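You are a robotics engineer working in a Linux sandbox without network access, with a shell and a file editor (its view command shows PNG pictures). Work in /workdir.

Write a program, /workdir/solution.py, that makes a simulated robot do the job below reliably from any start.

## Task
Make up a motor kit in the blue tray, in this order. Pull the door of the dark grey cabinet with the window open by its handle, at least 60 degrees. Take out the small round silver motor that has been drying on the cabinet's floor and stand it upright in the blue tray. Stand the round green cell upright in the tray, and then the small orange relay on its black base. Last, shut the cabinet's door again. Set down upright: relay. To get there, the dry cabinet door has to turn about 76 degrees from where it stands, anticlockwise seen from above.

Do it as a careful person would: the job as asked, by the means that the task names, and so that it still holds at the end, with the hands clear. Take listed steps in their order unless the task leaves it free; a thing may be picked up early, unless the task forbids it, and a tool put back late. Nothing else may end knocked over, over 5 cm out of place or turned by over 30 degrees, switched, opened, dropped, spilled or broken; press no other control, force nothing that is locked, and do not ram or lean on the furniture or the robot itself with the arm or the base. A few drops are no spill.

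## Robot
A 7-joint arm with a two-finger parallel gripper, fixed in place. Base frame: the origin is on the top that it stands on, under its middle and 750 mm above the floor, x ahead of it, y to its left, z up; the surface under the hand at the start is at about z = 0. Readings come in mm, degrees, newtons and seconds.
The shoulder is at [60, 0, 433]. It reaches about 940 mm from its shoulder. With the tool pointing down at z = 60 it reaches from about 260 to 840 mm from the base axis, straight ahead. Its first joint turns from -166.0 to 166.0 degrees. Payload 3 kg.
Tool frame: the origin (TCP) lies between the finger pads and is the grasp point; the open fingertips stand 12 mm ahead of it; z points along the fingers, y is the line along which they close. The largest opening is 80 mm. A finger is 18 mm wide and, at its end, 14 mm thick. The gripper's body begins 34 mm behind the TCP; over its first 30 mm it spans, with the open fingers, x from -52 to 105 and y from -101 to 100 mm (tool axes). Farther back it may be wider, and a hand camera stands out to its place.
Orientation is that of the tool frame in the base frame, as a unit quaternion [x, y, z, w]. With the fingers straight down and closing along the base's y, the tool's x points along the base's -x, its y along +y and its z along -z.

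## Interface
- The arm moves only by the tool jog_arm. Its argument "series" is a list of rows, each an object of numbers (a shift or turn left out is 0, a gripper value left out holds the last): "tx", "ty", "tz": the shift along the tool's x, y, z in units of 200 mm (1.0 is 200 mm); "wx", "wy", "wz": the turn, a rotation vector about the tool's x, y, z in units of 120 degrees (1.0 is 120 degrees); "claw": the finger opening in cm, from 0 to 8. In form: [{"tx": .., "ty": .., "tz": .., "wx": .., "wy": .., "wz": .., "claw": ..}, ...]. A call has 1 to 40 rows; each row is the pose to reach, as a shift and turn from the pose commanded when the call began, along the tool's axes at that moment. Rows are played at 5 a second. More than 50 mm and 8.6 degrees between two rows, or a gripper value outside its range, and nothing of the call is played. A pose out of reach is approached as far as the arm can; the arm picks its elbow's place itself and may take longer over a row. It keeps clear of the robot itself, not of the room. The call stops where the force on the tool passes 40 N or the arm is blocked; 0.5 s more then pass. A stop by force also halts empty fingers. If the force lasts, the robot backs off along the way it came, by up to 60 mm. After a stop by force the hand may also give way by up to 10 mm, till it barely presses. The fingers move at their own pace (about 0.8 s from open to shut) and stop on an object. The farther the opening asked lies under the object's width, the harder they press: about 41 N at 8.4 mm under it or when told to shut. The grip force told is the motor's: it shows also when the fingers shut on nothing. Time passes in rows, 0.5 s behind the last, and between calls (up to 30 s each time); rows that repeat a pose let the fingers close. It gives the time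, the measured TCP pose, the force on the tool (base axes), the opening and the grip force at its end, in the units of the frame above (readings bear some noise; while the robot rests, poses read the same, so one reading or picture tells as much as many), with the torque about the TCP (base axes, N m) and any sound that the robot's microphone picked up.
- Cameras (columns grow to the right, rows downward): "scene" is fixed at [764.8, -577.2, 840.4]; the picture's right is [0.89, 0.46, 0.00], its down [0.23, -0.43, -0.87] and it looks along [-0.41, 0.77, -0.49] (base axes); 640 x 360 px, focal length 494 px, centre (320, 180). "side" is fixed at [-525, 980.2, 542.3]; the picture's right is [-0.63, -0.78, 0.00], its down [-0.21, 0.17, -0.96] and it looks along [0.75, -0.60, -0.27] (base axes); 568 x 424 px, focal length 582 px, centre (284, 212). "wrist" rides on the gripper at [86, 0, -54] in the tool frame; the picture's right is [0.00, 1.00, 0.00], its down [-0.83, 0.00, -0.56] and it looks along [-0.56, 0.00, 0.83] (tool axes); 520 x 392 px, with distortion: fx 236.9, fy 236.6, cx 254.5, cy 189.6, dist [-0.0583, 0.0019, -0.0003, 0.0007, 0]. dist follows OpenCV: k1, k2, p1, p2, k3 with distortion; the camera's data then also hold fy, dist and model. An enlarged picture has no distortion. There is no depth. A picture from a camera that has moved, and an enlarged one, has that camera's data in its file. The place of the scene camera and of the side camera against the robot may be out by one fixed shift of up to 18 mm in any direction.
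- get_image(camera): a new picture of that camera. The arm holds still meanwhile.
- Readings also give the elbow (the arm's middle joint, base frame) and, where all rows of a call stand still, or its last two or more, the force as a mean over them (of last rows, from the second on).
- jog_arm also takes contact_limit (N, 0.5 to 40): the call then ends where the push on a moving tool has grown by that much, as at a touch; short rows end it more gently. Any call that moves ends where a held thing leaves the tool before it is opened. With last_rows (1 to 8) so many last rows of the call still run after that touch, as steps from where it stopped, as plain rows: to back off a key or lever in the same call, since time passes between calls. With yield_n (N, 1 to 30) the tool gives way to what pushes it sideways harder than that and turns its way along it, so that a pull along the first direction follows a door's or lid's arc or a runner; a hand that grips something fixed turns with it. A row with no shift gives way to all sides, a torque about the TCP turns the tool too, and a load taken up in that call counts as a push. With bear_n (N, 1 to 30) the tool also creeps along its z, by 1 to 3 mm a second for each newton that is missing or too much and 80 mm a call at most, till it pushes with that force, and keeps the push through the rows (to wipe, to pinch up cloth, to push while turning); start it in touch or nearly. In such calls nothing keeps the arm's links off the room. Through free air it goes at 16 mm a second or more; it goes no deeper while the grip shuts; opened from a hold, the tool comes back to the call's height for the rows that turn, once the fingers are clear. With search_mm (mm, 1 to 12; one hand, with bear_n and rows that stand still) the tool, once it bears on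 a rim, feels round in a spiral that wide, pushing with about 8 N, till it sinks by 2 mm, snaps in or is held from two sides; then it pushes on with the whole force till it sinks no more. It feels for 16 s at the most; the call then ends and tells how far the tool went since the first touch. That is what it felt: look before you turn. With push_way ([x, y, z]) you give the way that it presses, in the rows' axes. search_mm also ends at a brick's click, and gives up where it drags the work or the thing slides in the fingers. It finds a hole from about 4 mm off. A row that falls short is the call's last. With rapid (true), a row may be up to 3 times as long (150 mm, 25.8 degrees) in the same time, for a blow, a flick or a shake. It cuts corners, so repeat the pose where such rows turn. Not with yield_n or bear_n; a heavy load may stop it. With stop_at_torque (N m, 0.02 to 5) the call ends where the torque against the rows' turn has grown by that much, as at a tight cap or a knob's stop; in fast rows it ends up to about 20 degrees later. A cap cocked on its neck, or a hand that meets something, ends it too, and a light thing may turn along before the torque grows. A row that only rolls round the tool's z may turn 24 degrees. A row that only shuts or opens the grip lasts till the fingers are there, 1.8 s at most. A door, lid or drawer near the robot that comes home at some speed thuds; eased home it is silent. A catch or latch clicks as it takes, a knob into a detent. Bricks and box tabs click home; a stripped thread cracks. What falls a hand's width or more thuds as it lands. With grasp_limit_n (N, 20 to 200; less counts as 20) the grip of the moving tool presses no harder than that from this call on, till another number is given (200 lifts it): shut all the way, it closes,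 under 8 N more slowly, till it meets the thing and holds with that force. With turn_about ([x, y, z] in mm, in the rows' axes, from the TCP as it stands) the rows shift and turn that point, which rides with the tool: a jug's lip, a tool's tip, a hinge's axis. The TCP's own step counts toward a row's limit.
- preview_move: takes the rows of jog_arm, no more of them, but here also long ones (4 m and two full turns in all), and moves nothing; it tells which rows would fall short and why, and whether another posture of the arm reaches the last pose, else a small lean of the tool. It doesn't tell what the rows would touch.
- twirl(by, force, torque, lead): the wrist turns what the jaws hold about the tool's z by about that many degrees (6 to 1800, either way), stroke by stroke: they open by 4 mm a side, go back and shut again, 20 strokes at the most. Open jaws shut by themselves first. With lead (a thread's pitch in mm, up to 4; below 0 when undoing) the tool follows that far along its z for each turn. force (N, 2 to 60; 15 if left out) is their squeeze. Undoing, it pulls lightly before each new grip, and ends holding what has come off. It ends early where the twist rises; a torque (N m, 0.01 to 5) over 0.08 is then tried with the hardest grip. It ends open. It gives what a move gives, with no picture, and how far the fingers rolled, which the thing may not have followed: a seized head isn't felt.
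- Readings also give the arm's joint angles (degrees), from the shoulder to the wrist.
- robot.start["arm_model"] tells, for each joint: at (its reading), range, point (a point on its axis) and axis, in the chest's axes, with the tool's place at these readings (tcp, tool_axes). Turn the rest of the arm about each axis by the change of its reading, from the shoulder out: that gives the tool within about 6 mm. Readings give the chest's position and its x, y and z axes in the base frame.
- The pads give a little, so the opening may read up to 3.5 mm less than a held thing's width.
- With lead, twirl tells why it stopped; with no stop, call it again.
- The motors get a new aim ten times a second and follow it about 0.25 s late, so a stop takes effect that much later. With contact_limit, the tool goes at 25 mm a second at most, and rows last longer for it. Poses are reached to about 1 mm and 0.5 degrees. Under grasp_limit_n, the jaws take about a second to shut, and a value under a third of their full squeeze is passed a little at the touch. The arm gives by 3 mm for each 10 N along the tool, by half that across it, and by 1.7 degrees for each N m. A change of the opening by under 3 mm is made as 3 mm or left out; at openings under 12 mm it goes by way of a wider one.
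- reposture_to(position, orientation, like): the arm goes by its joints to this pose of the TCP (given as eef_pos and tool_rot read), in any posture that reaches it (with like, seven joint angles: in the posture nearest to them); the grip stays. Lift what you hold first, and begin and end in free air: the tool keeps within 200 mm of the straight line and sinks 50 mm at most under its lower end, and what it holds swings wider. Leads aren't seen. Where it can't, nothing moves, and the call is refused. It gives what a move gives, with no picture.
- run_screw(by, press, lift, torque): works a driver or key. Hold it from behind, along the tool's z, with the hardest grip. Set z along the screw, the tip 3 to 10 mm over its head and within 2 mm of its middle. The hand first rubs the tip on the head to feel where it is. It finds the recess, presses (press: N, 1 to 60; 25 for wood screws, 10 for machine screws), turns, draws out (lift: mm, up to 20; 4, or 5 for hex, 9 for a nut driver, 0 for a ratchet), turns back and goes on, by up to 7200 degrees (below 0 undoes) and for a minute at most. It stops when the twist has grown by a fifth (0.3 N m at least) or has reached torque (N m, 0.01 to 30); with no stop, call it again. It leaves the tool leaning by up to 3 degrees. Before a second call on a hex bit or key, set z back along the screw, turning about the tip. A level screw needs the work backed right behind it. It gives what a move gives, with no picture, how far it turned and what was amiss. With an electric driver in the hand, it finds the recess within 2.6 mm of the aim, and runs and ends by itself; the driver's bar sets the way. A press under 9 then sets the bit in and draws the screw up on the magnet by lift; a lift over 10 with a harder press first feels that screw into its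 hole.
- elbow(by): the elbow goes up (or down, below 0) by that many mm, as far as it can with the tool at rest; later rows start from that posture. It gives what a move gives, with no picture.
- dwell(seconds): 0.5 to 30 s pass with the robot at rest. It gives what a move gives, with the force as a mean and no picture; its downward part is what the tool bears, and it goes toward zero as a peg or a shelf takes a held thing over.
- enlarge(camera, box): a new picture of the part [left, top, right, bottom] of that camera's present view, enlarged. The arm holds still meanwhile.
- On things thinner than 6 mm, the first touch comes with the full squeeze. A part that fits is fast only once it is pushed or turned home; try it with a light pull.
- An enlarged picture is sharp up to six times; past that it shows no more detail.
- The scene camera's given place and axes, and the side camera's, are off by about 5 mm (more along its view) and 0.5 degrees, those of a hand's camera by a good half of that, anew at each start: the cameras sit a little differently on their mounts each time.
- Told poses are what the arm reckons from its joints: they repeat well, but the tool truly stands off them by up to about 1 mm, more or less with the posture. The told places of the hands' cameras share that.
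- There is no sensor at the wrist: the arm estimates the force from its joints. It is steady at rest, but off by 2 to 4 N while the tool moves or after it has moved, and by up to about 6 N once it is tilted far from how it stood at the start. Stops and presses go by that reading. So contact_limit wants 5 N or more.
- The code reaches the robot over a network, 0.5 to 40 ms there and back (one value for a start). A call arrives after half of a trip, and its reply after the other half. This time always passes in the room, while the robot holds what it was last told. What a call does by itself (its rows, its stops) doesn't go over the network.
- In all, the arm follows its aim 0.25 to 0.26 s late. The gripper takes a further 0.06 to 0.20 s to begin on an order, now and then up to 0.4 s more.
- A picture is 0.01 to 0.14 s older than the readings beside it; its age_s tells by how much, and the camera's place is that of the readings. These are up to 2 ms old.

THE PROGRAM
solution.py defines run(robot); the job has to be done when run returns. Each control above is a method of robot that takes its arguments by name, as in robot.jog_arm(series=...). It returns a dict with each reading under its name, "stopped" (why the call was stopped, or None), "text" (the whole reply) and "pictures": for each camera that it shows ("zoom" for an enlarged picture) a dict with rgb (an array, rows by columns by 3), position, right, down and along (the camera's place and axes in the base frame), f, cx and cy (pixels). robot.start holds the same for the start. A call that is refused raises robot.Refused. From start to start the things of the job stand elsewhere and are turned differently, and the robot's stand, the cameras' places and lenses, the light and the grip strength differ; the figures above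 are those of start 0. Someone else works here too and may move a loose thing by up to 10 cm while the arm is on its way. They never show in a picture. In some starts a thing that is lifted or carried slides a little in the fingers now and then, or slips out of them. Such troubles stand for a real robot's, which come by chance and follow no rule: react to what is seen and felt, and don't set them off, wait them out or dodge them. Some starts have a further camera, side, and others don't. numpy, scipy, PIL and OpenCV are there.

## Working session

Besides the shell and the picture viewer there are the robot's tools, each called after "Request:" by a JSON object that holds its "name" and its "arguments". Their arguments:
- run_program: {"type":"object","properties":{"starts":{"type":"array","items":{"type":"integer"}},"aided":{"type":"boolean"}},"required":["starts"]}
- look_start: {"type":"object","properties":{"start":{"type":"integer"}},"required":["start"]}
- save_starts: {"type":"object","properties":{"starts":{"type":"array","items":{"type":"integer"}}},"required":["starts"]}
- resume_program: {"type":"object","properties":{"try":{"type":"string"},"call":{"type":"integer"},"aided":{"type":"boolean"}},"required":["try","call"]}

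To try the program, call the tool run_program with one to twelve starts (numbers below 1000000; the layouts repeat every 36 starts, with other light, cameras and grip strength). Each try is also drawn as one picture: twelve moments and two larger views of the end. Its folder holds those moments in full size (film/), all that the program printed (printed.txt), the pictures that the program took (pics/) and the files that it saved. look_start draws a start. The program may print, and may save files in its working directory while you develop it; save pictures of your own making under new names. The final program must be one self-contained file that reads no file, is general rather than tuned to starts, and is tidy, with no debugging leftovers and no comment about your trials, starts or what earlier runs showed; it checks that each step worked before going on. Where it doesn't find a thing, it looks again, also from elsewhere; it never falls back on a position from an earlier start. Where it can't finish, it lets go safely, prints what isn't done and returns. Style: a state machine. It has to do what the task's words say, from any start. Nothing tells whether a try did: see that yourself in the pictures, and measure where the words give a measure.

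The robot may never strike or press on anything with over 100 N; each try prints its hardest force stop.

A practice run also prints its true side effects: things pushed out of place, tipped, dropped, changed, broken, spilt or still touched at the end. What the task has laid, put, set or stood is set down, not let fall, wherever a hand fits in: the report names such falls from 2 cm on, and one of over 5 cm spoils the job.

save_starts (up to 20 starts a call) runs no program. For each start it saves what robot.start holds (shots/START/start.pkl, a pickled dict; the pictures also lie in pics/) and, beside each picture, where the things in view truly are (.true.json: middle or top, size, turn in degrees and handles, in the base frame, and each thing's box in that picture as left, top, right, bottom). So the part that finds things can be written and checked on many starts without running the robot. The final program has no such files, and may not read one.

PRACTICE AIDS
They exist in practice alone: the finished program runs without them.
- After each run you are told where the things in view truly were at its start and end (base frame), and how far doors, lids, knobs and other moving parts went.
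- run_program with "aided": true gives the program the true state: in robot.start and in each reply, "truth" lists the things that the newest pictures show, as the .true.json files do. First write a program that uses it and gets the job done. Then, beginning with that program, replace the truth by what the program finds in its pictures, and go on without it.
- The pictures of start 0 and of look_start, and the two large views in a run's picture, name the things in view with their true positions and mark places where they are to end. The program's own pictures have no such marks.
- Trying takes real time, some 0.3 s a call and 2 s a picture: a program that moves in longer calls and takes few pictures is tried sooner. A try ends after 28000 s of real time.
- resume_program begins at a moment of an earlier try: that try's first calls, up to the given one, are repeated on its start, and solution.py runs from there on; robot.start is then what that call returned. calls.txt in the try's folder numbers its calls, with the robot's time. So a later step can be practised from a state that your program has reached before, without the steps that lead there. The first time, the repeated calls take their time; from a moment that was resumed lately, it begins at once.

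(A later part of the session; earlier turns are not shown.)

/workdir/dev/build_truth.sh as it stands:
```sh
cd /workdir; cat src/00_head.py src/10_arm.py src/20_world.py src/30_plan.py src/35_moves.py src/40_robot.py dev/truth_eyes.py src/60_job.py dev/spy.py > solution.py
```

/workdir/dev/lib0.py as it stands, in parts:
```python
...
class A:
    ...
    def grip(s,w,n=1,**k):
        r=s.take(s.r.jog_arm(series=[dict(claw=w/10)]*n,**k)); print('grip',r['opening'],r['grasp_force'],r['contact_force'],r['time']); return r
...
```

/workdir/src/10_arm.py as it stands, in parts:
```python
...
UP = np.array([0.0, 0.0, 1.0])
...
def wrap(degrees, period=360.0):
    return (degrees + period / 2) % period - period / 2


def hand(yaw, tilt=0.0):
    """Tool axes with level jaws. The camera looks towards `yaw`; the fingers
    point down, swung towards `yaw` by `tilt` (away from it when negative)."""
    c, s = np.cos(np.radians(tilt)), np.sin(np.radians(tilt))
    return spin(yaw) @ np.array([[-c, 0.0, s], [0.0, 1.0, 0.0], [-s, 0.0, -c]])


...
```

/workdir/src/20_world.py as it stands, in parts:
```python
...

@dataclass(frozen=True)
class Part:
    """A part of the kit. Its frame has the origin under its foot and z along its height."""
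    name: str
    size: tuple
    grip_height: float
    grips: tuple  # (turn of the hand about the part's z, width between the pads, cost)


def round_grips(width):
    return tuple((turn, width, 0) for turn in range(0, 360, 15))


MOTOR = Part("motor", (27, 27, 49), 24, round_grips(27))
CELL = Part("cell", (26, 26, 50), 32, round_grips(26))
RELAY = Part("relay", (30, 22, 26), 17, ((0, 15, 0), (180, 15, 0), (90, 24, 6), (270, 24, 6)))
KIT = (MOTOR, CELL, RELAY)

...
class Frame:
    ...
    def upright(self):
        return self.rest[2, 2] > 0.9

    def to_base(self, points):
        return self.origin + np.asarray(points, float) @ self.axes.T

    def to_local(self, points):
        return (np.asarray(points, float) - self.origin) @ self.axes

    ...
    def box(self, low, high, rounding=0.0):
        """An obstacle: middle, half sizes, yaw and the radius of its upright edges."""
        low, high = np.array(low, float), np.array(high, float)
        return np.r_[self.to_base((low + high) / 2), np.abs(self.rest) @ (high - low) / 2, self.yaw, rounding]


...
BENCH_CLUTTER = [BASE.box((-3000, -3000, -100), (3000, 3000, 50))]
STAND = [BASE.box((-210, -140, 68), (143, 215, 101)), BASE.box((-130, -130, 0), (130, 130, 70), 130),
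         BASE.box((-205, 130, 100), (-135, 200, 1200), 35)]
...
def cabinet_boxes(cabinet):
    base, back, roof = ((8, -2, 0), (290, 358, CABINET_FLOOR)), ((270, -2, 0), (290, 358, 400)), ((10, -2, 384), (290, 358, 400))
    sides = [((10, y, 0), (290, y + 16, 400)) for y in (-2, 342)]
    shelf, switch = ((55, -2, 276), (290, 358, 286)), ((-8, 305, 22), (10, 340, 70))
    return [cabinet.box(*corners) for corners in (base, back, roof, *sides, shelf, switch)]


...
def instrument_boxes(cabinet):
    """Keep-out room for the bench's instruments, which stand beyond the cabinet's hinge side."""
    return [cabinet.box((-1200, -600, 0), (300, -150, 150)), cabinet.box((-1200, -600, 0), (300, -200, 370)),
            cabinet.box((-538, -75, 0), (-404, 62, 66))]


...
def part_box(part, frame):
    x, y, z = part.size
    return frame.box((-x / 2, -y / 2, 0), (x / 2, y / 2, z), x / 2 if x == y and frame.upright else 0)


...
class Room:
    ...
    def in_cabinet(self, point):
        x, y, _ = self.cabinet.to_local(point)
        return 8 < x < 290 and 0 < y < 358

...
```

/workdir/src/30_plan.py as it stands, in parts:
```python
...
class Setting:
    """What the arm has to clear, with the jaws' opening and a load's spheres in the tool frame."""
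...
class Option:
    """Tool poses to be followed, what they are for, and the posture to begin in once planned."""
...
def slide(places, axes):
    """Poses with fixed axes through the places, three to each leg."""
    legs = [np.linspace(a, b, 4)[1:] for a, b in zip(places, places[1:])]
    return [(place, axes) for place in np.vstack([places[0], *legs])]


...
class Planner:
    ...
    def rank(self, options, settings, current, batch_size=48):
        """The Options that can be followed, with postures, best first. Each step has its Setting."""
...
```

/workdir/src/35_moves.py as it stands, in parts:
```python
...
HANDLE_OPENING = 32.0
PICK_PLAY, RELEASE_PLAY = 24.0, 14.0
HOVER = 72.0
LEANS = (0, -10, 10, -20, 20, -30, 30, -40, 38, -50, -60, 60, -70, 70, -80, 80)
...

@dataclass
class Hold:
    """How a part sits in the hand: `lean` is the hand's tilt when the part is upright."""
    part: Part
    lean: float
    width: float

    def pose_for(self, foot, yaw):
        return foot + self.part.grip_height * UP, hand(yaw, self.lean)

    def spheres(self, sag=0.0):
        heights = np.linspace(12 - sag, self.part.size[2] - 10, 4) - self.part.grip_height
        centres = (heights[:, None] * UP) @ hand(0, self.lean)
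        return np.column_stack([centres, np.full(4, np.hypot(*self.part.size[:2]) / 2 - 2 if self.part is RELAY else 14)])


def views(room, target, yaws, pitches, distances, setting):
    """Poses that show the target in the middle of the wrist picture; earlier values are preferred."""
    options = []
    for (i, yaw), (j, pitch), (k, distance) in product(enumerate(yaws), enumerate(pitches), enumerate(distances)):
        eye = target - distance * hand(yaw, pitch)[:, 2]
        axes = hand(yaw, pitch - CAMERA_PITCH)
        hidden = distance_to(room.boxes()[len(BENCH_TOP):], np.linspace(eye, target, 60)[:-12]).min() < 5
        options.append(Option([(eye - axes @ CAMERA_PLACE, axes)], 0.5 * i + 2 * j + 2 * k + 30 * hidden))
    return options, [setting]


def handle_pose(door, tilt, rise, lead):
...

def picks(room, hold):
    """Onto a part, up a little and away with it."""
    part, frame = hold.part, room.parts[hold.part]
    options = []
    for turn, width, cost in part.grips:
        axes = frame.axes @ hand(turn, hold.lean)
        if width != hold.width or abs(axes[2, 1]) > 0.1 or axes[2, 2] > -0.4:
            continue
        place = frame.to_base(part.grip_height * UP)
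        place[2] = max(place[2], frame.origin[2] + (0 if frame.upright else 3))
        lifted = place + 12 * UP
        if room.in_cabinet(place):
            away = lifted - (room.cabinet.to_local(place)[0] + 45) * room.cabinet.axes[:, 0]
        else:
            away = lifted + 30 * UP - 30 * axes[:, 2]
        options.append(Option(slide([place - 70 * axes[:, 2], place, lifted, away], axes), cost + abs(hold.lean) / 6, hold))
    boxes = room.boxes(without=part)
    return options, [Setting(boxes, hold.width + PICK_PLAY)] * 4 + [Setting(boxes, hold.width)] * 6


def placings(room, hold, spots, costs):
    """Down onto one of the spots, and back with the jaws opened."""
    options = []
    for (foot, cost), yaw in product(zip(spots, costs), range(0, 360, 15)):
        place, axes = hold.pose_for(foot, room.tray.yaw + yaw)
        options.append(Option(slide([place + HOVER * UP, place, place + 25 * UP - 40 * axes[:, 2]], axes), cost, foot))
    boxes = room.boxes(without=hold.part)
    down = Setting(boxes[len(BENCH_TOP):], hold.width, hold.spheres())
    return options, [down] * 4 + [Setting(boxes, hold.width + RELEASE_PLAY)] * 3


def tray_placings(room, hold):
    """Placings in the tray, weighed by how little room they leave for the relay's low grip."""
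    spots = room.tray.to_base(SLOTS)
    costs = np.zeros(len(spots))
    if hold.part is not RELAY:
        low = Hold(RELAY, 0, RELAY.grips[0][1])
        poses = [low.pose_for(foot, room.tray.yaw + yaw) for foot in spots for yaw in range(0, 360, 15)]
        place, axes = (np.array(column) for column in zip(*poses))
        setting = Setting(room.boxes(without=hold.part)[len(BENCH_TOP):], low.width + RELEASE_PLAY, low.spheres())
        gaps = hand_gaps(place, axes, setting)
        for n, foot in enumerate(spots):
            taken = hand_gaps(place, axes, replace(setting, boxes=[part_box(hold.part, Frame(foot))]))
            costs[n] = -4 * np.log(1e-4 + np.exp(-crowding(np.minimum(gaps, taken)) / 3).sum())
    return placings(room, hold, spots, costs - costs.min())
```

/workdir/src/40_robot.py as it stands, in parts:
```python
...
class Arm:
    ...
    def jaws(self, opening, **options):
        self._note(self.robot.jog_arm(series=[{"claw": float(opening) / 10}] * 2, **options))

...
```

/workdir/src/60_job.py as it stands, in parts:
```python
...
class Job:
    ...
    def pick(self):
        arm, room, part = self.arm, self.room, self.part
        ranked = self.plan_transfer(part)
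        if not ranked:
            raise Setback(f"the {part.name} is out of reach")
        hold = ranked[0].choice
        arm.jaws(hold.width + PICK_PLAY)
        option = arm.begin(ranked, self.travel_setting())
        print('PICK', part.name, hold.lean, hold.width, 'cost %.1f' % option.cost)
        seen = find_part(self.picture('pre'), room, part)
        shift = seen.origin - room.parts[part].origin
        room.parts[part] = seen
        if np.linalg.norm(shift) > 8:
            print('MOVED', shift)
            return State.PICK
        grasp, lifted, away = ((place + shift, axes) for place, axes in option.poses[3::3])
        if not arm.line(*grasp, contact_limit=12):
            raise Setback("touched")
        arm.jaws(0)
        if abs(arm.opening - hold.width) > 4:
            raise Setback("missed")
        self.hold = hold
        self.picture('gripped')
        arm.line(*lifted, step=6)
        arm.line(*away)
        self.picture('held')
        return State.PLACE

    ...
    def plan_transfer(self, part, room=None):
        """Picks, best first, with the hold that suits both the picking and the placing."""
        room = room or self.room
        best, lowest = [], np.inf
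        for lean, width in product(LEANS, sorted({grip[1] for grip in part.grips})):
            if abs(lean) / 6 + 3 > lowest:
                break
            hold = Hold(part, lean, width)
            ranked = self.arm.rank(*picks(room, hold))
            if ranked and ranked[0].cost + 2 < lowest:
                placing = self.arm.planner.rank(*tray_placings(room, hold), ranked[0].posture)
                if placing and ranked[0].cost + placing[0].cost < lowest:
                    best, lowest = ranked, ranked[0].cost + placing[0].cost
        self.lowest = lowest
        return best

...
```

View /workdir/dev/a.png

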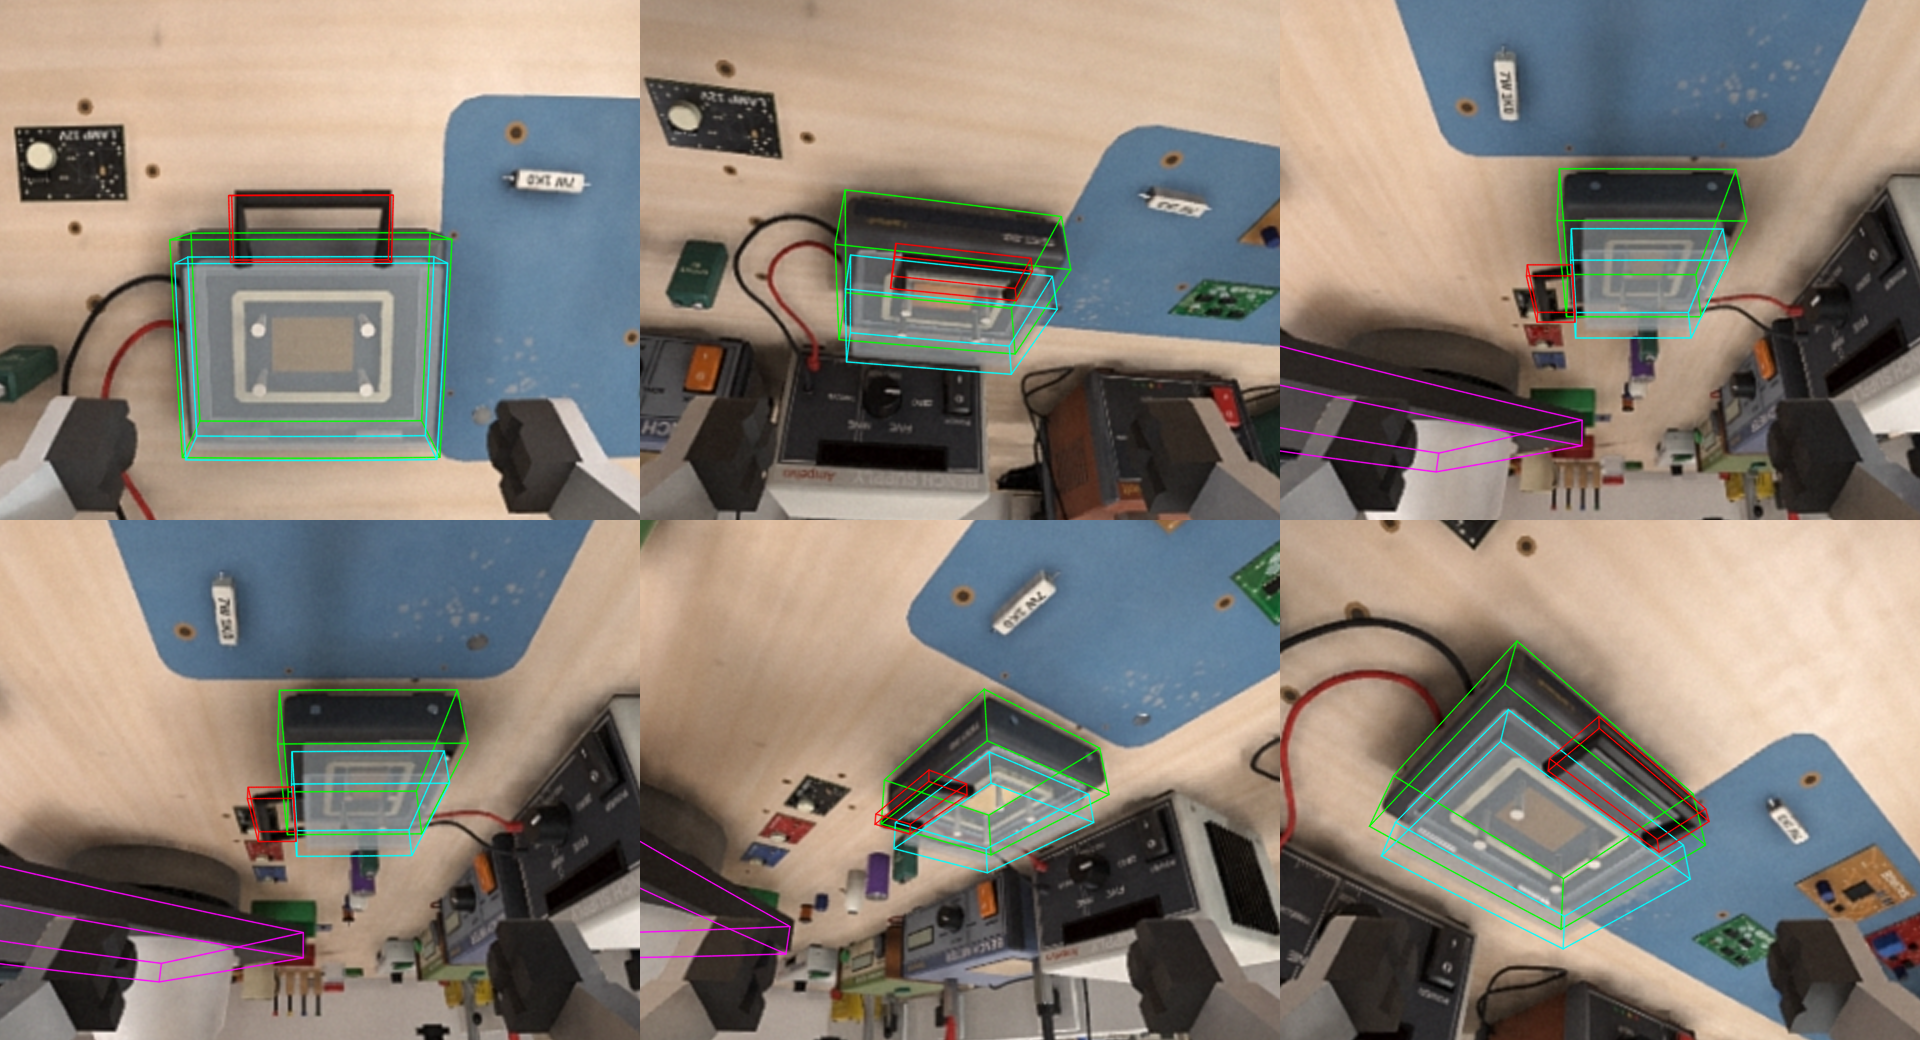

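View /workdir/dev/b.png

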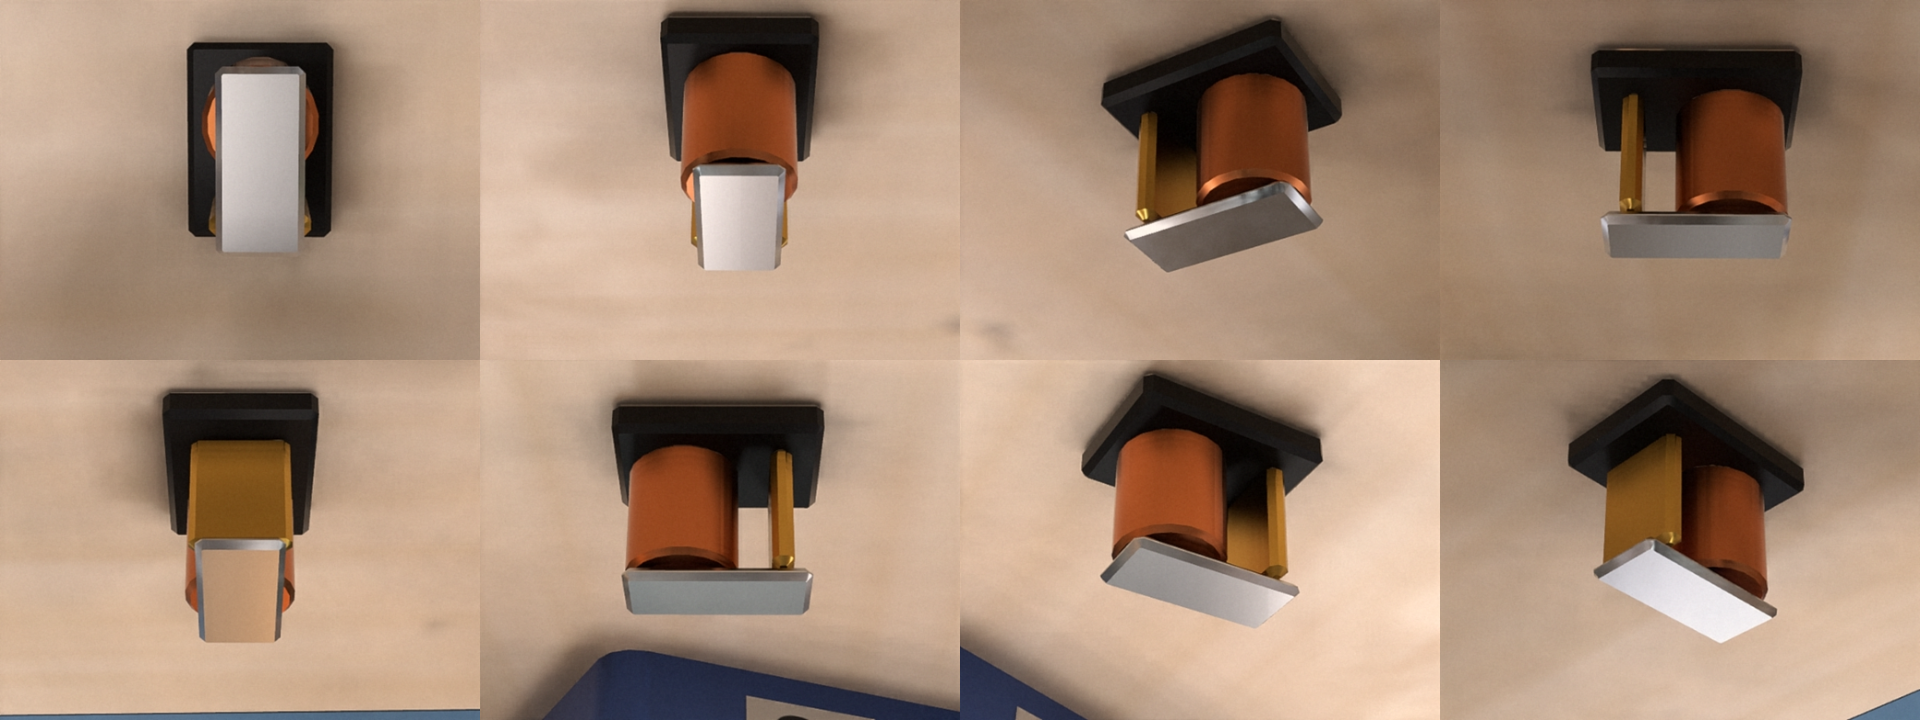

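```bash
cd /workdir && python3 - <<'EOF'
p='/workdir/src/20_world.py'; s=open(p).read()
a=s.index('@dataclass(frozen=True)'); b=s.index('KIT = ')
s=s[:a]+'''@dataclass(frozen=True)
class Part:
    """A part of the kit. Its frame has the origin under its foot and z along its height."""
    name: str
    size: tuple
    waist: tuple  # its size along x and y where the pads take it
    grip_heights: tuple

    @property
    def is_round(self):
        return self.size[0] == self.size[1]


MOTOR = Part("motor", (27, 27, 49), (27, 27), (24,))
CELL = Part("cell", (26, 26, 50), (26, 26), (31, 42))
RELAY = Part("relay", (30, 22, 26), (26, 16), (17.5,))
'''+s[b:]
s=s.replace("BASE.box((-210, -140, 68), (143, 215, 101))","BASE.box((-210, -138, 57), (143, 215, 101))")
s=s.replace('''    return [cabinet.box((-1200, -600, 0), (300, -150, 150)), cabinet.box((-1200, -600, 0), (300, -200, 370)),
            cabinet.box((-538, -75, 0), (-404, 62, 66))]''','''    stations = [((-1200, -600, 0), (300, -150, 150)), ((-1200, -600, 0), (300, -200, 370))]
    jig = [((-536, -74, 0), (-404, 38, 41)), ((-529, -66, 40), (-412, 33, 66)), ((-504, 30, 57), (-436, 58, 67))]
    return [cabinet.box(*corners) for corners in stations + jig]''')
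s=s.replace("x / 2 if x == y and frame.upright else 0","x / 2 if part.is_round and frame.upright else 0")
s=s.replace("((-8, 305, 22), (10, 340, 70))","((-6, 303, 22), (10, 334, 70))")
open(p,'w').write(s)

p='/workdir/src/35_moves.py'; s=open(p).read()
a=s.index('@dataclass\nclass Hold'); b=s.index('def views')
s=s[:a]+'''@dataclass
class Hold:
    """How a part sits in the hand: the hand's tilt and height over its foot when it is upright."""
    part: Part
    lean: float
    height: float
    width: float

    @property
    def cost(self):
        return abs(self.lean) / 6 + (self.height - self.part.grip_heights[0]) / 2

    def pose_for(self, foot, yaw):
        return foot + self.height * UP, hand(yaw, self.lean)

    def spheres(self, sag=0.0):
        heights = np.linspace(12 - sag, self.part.size[2] - 10, 4) - self.height
        return np.column_stack([(heights[:, None] * UP) @ hand(0, self.lean), np.full(4, self.part.size[0] / 2 + 1)])


def holds(part):
    """The ways to hold a part, the plainest first."""
    found = [Hold(part, lean, height, part.waist[1]) for lean in LEANS for height in part.grip_heights]
    return sorted(found, key=lambda hold: hold.cost)


'''+s[b:]
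a=s.index('def picks'); b=s.index('def placings')
s=s[:a]+'''def picks(room, hold, play):
    """Onto a part with the jaws `play` mm wider than it, up a little and away with it."""
    part, frame = hold.part, room.parts[hold.part]
    options = []
    for turn in range(0, 360, 10):
        axes = frame.axes @ hand(turn, hold.lean)
        askew = 0 if part.is_round else abs(wrap(turn, 180))
        if askew > 30 or abs(axes[2, 1]) > 0.1 or axes[2, 2] > -0.4:
            continue
        place = frame.to_base(hold.height * UP)
        lifted = place + 12 * UP
        if room.in_cabinet(place):
            away = lifted - (room.cabinet.to_local(place)[0] + 45) * room.cabinet.axes[:, 0]
        else:
            away = lifted + 30 * UP - 30 * axes[:, 2]
        cost = hold.cost + askew / 4 + (PICK_PLAYS[0] - play)
        options.append(Option(slide([place - 70 * axes[:, 2], place, lifted, away], axes), cost, (hold, play)))
    boxes = room.boxes(without=part)
    return options, [Setting(boxes, hold.width + play)] * 4 + [Setting(boxes, hold.width)] * 6


'''+s[b:]
s=s.replace("PICK_PLAY, RELEASE_PLAY = 24.0, 14.0","PICK_PLAYS, RELEASE_PLAY = (24.0, 16.0), 14.0")
s=s.replace("low = Hold(RELAY, 0, RELAY.grips[0][1])","low = holds(RELAY)[0]")
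open(p,'w').write(s)

p='/workdir/src/60_job.py'; s=open(p).read()
s=s.replace('''        hold = ranked[0].choice
        arm.jaws(hold.width + PICK_PLAY)''','''        hold, play = ranked[0].choice
        arm.jaws(hold.width + play)''')
s=s.replace("print('PICK', part.name, hold.lean, hold.width,","print('PICK', part.name, hold.lean, hold.height, play,")
s=s.replace('''        for lean, width in product(LEANS, sorted({grip[1] for grip in part.grips})):
            if abs(lean) / 6 + 3 > lowest:
                break
            hold = Hold(part, lean, width)
            ranked = self.arm.rank(*picks(room, hold))''','''        for hold, play in product(holds(part), PICK_PLAYS):
            if hold.cost + PICK_PLAYS[0] - play + 4 > lowest:
                continue
            ranked = self.arm.rank(*picks(room, hold, play))''')
s=s.replace("abs(arm.opening - hold.width) > 4","abs(arm.opening - hold.width) > 9")
open(p,'w').write(s)
EOF
sh dev/build_truth.sh
(OMP_NUM_THREADS=1 python3 dev/fake.py $(seq 0 17) > /tmp/f1.txt 2>&1 &  OMP_NUM_THREADS=1 python3 dev/fake.py $(seq 18 35) > /tmp/f2.txt 2>&1; wait); cat /tmp/f1.txt /tmp/f2.txt | sed 's/SWING ([^)]*)/SW/g; s/PLACE/PL/g; s/PICK //g; s/ 3\.\]/]/g; s/  */ /g'| cut -c1-420
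```

```text
Still running in the background as job /tmp/bash_jobs.1000/58384cd0f317 (pid 2234).
```

```bash
cat /tmp/bash_jobs.1000/58384cd0f317/stdout
```

```text
0 30s 29 DOOR 76 [ 7.9 20.7] 8.9 | DOOR 84 [ 7.9 13.7] 11.1 | SW 11.1 | motor 30 24 24.0 7.0 | PL [0. 0.] 14.3 | cell 0 31 24.0 0.5 | PL [ 23. -30. ] 11.7 | relay 0 17.5 24.0 10.6 | PL [23. 30. ] 7.2 | SW 10.8 V ['1.7', '2.2', '1.8', '1.6', '3.9', '3.1', '2.1']
1 27s 29 DOOR 76 [8.7 5.1] 8.9 | SW 8.9 | motor 30 24 24.0 6.6 | PL [23. -0. ] 5.5 | cell -10 31 24.0 4.8 | PL [ -0. -30. ] 8.8 | relay 0 17.5 24.0 3.3 | PL [-23. 30. ] 4.2 | SW 7.9 V ['1.7', '2.2', '1.8', '5.0', '1.1', '0.9', '1.7']
2 26s 31 DOOR 76 [ 7. 11.9] 8.9 | SW 8.9 | motor 30 24 24.0 6.5 | PL [-23. 0. ] 8.0 | cell 0 31 24.0 3.2 | PL [23. 30. ] 7.4 | relay 10 17.5 24.0 10.0 | PL [ 23. -30. ] 2.2 | SW 7.9 V ['1.9', '2.2', '1.8', '3.0', '3.7', '1.5', '1.7']
3 25s 33 DOOR 76 [9.7 5.6] 6.5 | SW 6.5 | motor 30 24 24.0 5.6 | PL [ 23. -30. ] 6.5 | cell 10 31 24.0 3.0 | PL [46. -0. ] 9.5 | relay 0 17.5 24.0 4.1 | PL [-23. 0. ] 6.2 | SW 5.5 V ['1.4', '1.3', '1.8', '7.9', '1.7', '3.8', '1.8']
4 46s 37 DOOR 76 [ 4.8 21.1] 8.9 | DOOR 84 [ 4.7 21.1] 9.7 | DOOR 68 [ 5.9 21.1] 8.8 | DOOR 88 [ 4.7 21.1] 9.8 | DOOR 64 [ 7.9 21.4] 6.2 | SW 8.9 | motor 30 24 24.0 7.5 | PL [-23. -30. ] 7.2 | cell 0 31 24.0 0.8 | PL [-23. 30. ] 6.8 | relay -20 17.5 24.0 22.7 | PL [23. 0. ] 3.7 | SW 8.4 V ['2.2', '2.6', '1.7', '1.5', '5.1', '2.1', '0.9']
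5 24s 33 DOOR 76 [23.6 6.9] 8.9 | DOOR 84 [13.6 6.9] 9.7 | SW 9.7 | motor 30 24 24.0 7.0 | PL [-46. 0. ] 5.5 | cell 10 31 24.0 9.5 | PL [-23. 30. ] 6.9 | relay 0 17.5 24.0 4.7 | PL [23. 0. ] 2.4 | SW 9.8 V ['2.3', '2.6', '1.8', '6.9', '5.0', '0.6', '1.3']
6 24s 33 DOOR 76 [7.4 5.6] 8.9 | SW 8.9 | motor 30 24 24.0 6.6 | PL [23. -0. ] 7.4 | cell 10 31 24.0 3.8 | PL [ 0. -30. ] 8.7 | relay 0 17.5 24.0 11.2 | PL [-23. 30. ] 4.2 | SW 7.9 V ['1.7', '2.2', '1.8', '5.9', '3.9', '0.8', '1.7']
7 26s 30 DOOR 76 [6.2 5.4] 8.9 | SW 8.9 | motor 30 24 24.0 6.5 | PL [23. -0. ] 10.2 | cell 0 42 24.0 6.4 | PL [ 46. -30. ] 5.6 | relay 0 17.5 24.0 4.1 | PL [-23. 0. ] 1.5 | SW 7.9 V ['1.7', '2.2', '1.8', '2.7', '1.7', '1.5', '1.7']
8 24s 35 DOOR 76 [ 6.8 11.6] 8.9 | SW 8.9 | motor 30 24 24.0 7.5 | PL [-23. 30. ] 7.3 | cell 0 31 24.0 1.0 | PL [-46. 0. ] 8.4 | relay 20 17.5 24.0 8.8 | PL [23. -0. ] 2.7 | SW 7.9 V ['2.2', '2.6', '1.7', '5.3', '5.5', '1.4', '0.8']
9 59s 35 DOOR 76 [12.1 6.5] 5.5 | SW 5.5 | motor 30 24 24.0 5.7 | PL [23. 0. ] 5.6 | cell 0 31 24.0 9.4 | PL [ -0. -30. ] 9.2 | relay 0 17.5 24.0 5.3 | PL [-23. 30. ] 5.2 | SW 5.1 V ['1.3', '1.0', '1.8', '7.9', '3.5', '1.5', '1.8']
10 23s 31 DOOR 76 [15.2 7.5] 8.9 | SW 8.9 | motor 30 24 24.0 6.6 | PL [23. 30. ] 7.3 | cell 20 42 24.0 13.9 | PL [46. -0. ] 5.9 | relay 0 17.5 24.0 5.0 | PL [-23. -0. ] 2.0 | SW 7.9 V ['1.7', '2.2', '1.8', '8.5', '3.0', '0.5', '1.7']
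11 24s 34 DOOR 76 [5.3 6.5] 6.5 | SW 6.5 | motor 30 24 24.0 5.9 | PL [23. -0. ] 5.4 | cell 0 31 24.0 0.3 | PL [ 0. -30. ] 9.0 | relay 0 17.5 24.0 4.3 | PL [-46. 0. ] 5.9 | SW 5.9 V ['1.4', '1.1', '1.7', '1.7', '4.8', '0.7', '1.3']
12 17s 30 DOOR 76 [5.9 6.5] 5.6 | SW 5.6 | motor 30 24 24.0 5.9 | PL [ 23. -30. ] 5.2 | cell 0 31 24.0 0.9 | PL [23. 30. ] 6.3 | relay 0 17.5 24.0 3.9 | PL [-23. -0. ] 2.1 | SW 5.0 V ['1.7', '1.1', '1.6', '6.0', '4.7', '1.1', '1.3']
13 24s 29 DOOR 76 [7.7 4.7] 5.1 | SW 5.1 | motor 30 24 24.0 5.9 | PL [-46. -0. ] 6.3 | cell 0 31 24.0 2.1 | PL [46. 0. ] 7.7 | relay 0 17.5 24.0 3.3 | PL [0. 0.] 2.5 | SW 5.0 V ['1.6', '1.6', '1.6', '4.2', '1.2', '0.3', '1.3']
14 22s 29 DOOR 76 [7.3 5.2] 5.7 | SW 5.7 | motor 30 24 24.0 5.7 | PL [-23. -0. ] 6.4 | cell 0 31 24.0 1.1 | PL [-0. 30. ] 8.8 | relay 0 17.5 24.0 3.6 | PL [ 23. -30. ] 4.1 | SW 5.0 V ['1.4', '1.1', '1.7', '4.1', '1.7', '0.4', '1.4']
15 FAIL the relay is out of reach 45s 23 DOOR 76 [ 19. 100.] 6.8 | DOOR 84 [ 10.2 100. ] 7.5 | DOOR 68 [ 18.1 100. ] 6.8 | DOOR 88 [ 9.6 100. ] 7.7 | DOOR 64 [ 16.5 100. ] 5.1 | SW 7.5 | motor 30 24 24.0 6.5 | PL [46. -0. ] 4.4 | cell 20 31 24.0 5.8 | PL [ 23. -30. ] 7.4 V ['2.0', '2.1', '1.7', '9.2', '5.0']
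16 FAIL there is no free way for the arm 62s 20 DOOR 76 [18.4 7. ] 5.1 | DOOR 84 [100. 6.4] 5.4 | DOOR 68 [11.4 7. ] 4.7 | SW 4.7 | motor 30 24 24.0 5.9 | PL [-23. 0. ] 5.9 | cell -10 31 24.0 5.6 V ['1.8', '1.6', '1.7', '4.6']
17 58s 40 DOOR 76 [14.5 6.6] 5.6 | SW 5.6 | motor 30 24 24.0 5.9 | PL [-23. 30. ] 4.5 | cell 10 31 24.0 8.5 | PL [-23. -30. ] 8.7 | relay 0 17.5 24.0 4.9 | PL [23. -0. ] 1.8 | SW 4.9 V ['1.3', '1.1', '1.6', '10.9', '3.7', '0.7', '1.3']
18 21s 29 DOOR 76 [ 9.5 21.7] 8.9 | DOOR 84 [9. 6.3] 11.1 | SW 11.1 | motor 30 24 24.0 7.0 | PL [23. 0. ] 6.2 | cell 10 42 24.0 9.7 | PL [ 46. -30. ] 5.2 | relay 0 17.5 24.0 4.9 | PL [-23. -0. ] 1.5 | SW 11.0 V ['1.7', '2.2', '1.8', '5.4', '4.3', '0.7', '1.9']
19 25s 30 DOOR 76 [6.5 6.5] 5.6 | SW 5.6 | motor 30 24 24.0 5.9 | PL [-23. -0. ] 6.7 | cell 0 31 24.0 0.7 | PL [ 0. -30. ] 8.8 | relay 0 17.5 24.0 4.0 | PL [23. 30. ] 5.3 | SW 4.9 V ['1.3', '1.1', '1.6', '1.8', '4.9', '1.2', '1.3']
20 26s 31 DOOR 76 [ 7.2 14.1] 5.6 | SW 5.6 | motor 30 24 24.0 5.9 | PL [-23. 0. ] 6.2 | cell 10 31 24.0 3.5 | PL [ 0. -30. ] 9.4 | relay 10 17.5 24.0 12.5 | PL [23. 30. ] 4.3 | SW 5.0 V ['1.4', '1.1', '1.6', '5.5', '7.6', '1.4', '1.3']
21 32s 34 DOOR 76 [ 9.2 12.3] 8.9 | SW 8.9 | motor 30 24 24.0 7.5 | PL [-23. 0. ] 11.2 | cell 10 31 24.0 3.9 | PL [23. 30. ] 7.0 | relay 0 17.5 24.0 4.2 | PL [ 23. -30. ] 4.9 | SW 8.2 V ['2.2', '2.6', '1.7', '4.2', '4.3', '2.8', '0.8']
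22 22s 30 DOOR 76 [7.2 9.5] 5.7 | SW 5.7 | motor 30 24 24.0 5.7 | PL [ 23. -30. ] 5.0 | cell 10 31 24.0 2.5 | PL [23. 30. ] 6.6 | relay -10 17.5 24.0 7.4 | PL [-23. -0. ] 1.3 | SW 5.1 V ['1.2', '1.1', '1.7', '4.1', '5.0', '0.9', '1.4']
23 61s 41 DOOR 76 [34.4 10.7] 8.9 | DOOR 84 [100. 10.7] 11.1 | DOOR 68 [11.8 11.2] 8.7 | SW 8.7 | motor 30 24 24.0 7.0 | PL [23. -0. ] 8.0 | cell -10 31 24.0 7.8 | PL [-0. 30. ] 10.0 | relay 10 17.5 24.0 10.1 | PL [-23. 0. ] 5.8 | SW 7.8 V ['1.8', '2.2', '1.8', '7.9', '3.1', '1.0', '1.8']
24 39s 36 DOOR 76 [100. 6.3] 8.9 | DOOR 84 [27.5 6.2] 9.7 | DOOR 68 [100. 17.2] 8.8 | DOOR 88 [15.3 6.2] 9.8 | SW 9.8 | motor 30 24 24.0 7.0 | PL [46. 0. ] 4.0 | cell -50 31 24.0 12.7 | PL [-46. -0. ] 7.8 | relay 0 17.5 24.0 4.6 | PL [0. 0.] 2.6 | SW 9.7 V ['1.8', '2.6', '1.8', '11.6', '4.6', '0.8', '1.3']
25 25s 32 DOOR 76 [7.3 7. ] 5.7 | SW 5.7 | motor 30 24 24.0 5.7 | PL [23. 0. ] 6.6 | cell 0 31 24.0 1.4 | PL [-0. 30. ] 10.4 | relay 0 17.5 24.0 4.3 | PL [-23. -30. ] 6.3 | SW 4.9 V ['1.4', '1.1', '1.7', '3.5', '4.5', '1.4', '1.4']
26 26s 30 DOOR 76 [6.8 6. ] 5.5 | SW 5.5 | motor 30 24 24.0 5.7 | PL [-23. -0. ] 6.1 | cell 0 31 24.0 2.4 | PL [ -0. -30. ] 9.2 | relay 0 17.5 24.0 4.0 | PL [23. 30. ] 4.4 | SW 5.0 V ['1.3', '1.0', '1.8', '5.6', '1.3', '1.3', '1.8']
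27 26s 32 DOOR 76 [6.6 7.2] 14.0 | SW 14.0 | motor 30 24 24.0 9.4 | PL [23. -0. ] 6.3 | cell 0 31 24.0 2.3 | PL [ -0. -30. ] 8.8 | relay -10 17.5 24.0 6.3 | PL [-23. 30. ] 2.7 | SW 12.9 V ['2.1', '4.8', '1.8', '7.6', '2.9', '0.8', '0.7']
28 FAIL there is no free way for the arm 58s 22 DOOR 76 [15.6 12.4] 6.5 | SW 6.5 | motor 30 24 24.0 5.6 | PL [-23. 0. ] 11.3 | cell -20 42 24.0 13.0 V ['1.5', '1.1', '1.8', '6.2']
29 24s 29 DOOR 76 [ 7. 17.2] 5.5 | SW 5.5 | motor 30 24 24.0 5.7 | PL [-23. 0. ] 7.4 | cell 10 31 24.0 2.1 | PL [ 23. -30. ] 6.7 | relay -10 17.5 24.0 16.4 | PL [23. 30. ] 3.9 | SW 5.1 V ['1.3', '1.0', '1.8', '0.9', '5.5', '3.7', '1.8']
30 20s 30 DOOR 76 [6.6 5.4] 5.5 | SW 5.5 | motor 30 24 24.0 5.7 | PL [-23. -30. ] 5.4 | cell 0 31 24.0 2.5 | PL [-23. 30. ] 7.3 | relay 0 17.5 24.0 3.9 | PL [23. 0. ] 1.3 | SW 5.1 V ['1.2', '1.0', '1.8', '2.5', '2.1', '1.0', '1.8']
31 FAIL there is no free way for the arm 39s 15 DOOR 76 [16.5 7.6] 6.8 | SW 6.8 | motor 30 24 24.0 6.5 | PL [46. 0. ] 7.1 V ['1.9', '2.1', '1.7']
32 21s 29 DOOR 76 [4.7 6.8] 5.5 | SW 5.5 | motor 30 24 24.0 5.7 | PL [ 23. -30. ] 8.9 | cell 0 31 24.0 0.6 | PL [46. -0. ] 7.6 | relay 0 17.5 24.0 5.5 | PL [-23. 0. ] 2.8 | SW 5.1 V ['1.7', '1.0', '1.8', '1.6', '3.0', '1.1', '1.9']
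33 19s 32 DOOR 76 [ 8.7 14.7] 6.5 | SW 6.5 | motor 30 24 24.0 5.9 | PL [-23. 0. ] 5.8 | cell 10 31 24.0 4.1 | PL [ 0. -30. ] 8.3 | relay -10 17.5 24.0 13.2 | PL [23. 30. ] 2.9 | SW 5.7 V ['1.9', '1.6', '1.7', '8.2', '5.7', '1.0', '1.3']
34 28s 31 DOOR 76 [20.2 12. ] 6.0 | DOOR 84 [12.3 12. ] 6.5 | SW 6.5 | motor 30 24 24.0 5.7 | PL [23. -0. ] 5.9 | cell -20 31 24.0 8.4 | PL [ 0. -30. ] 9.6 | relay -10 17.5 24.0 9.3 | PL [-23. 30. ] 3.8 | SW 6.1 V ['1.5', '1.2', '1.8', '6.2', '3.6', '0.8', '1.0']
35 28s 36 DOOR 76 [7.8 6.9] 8.9 | SW 8.9 | motor 30 24 24.0 7.5 | PL [23. 30. ] 7.5 | cell 10 31 24.0 3.9 | PL [ 23. -30. ] 7.0 | relay 0 17.5 24.0 4.4 | PL [-23. -0. ] 2.0 | SW 8.2 V ['2.2', '2.6', '1.7', '5.4', '4.9', '1.2', '0.8']
```

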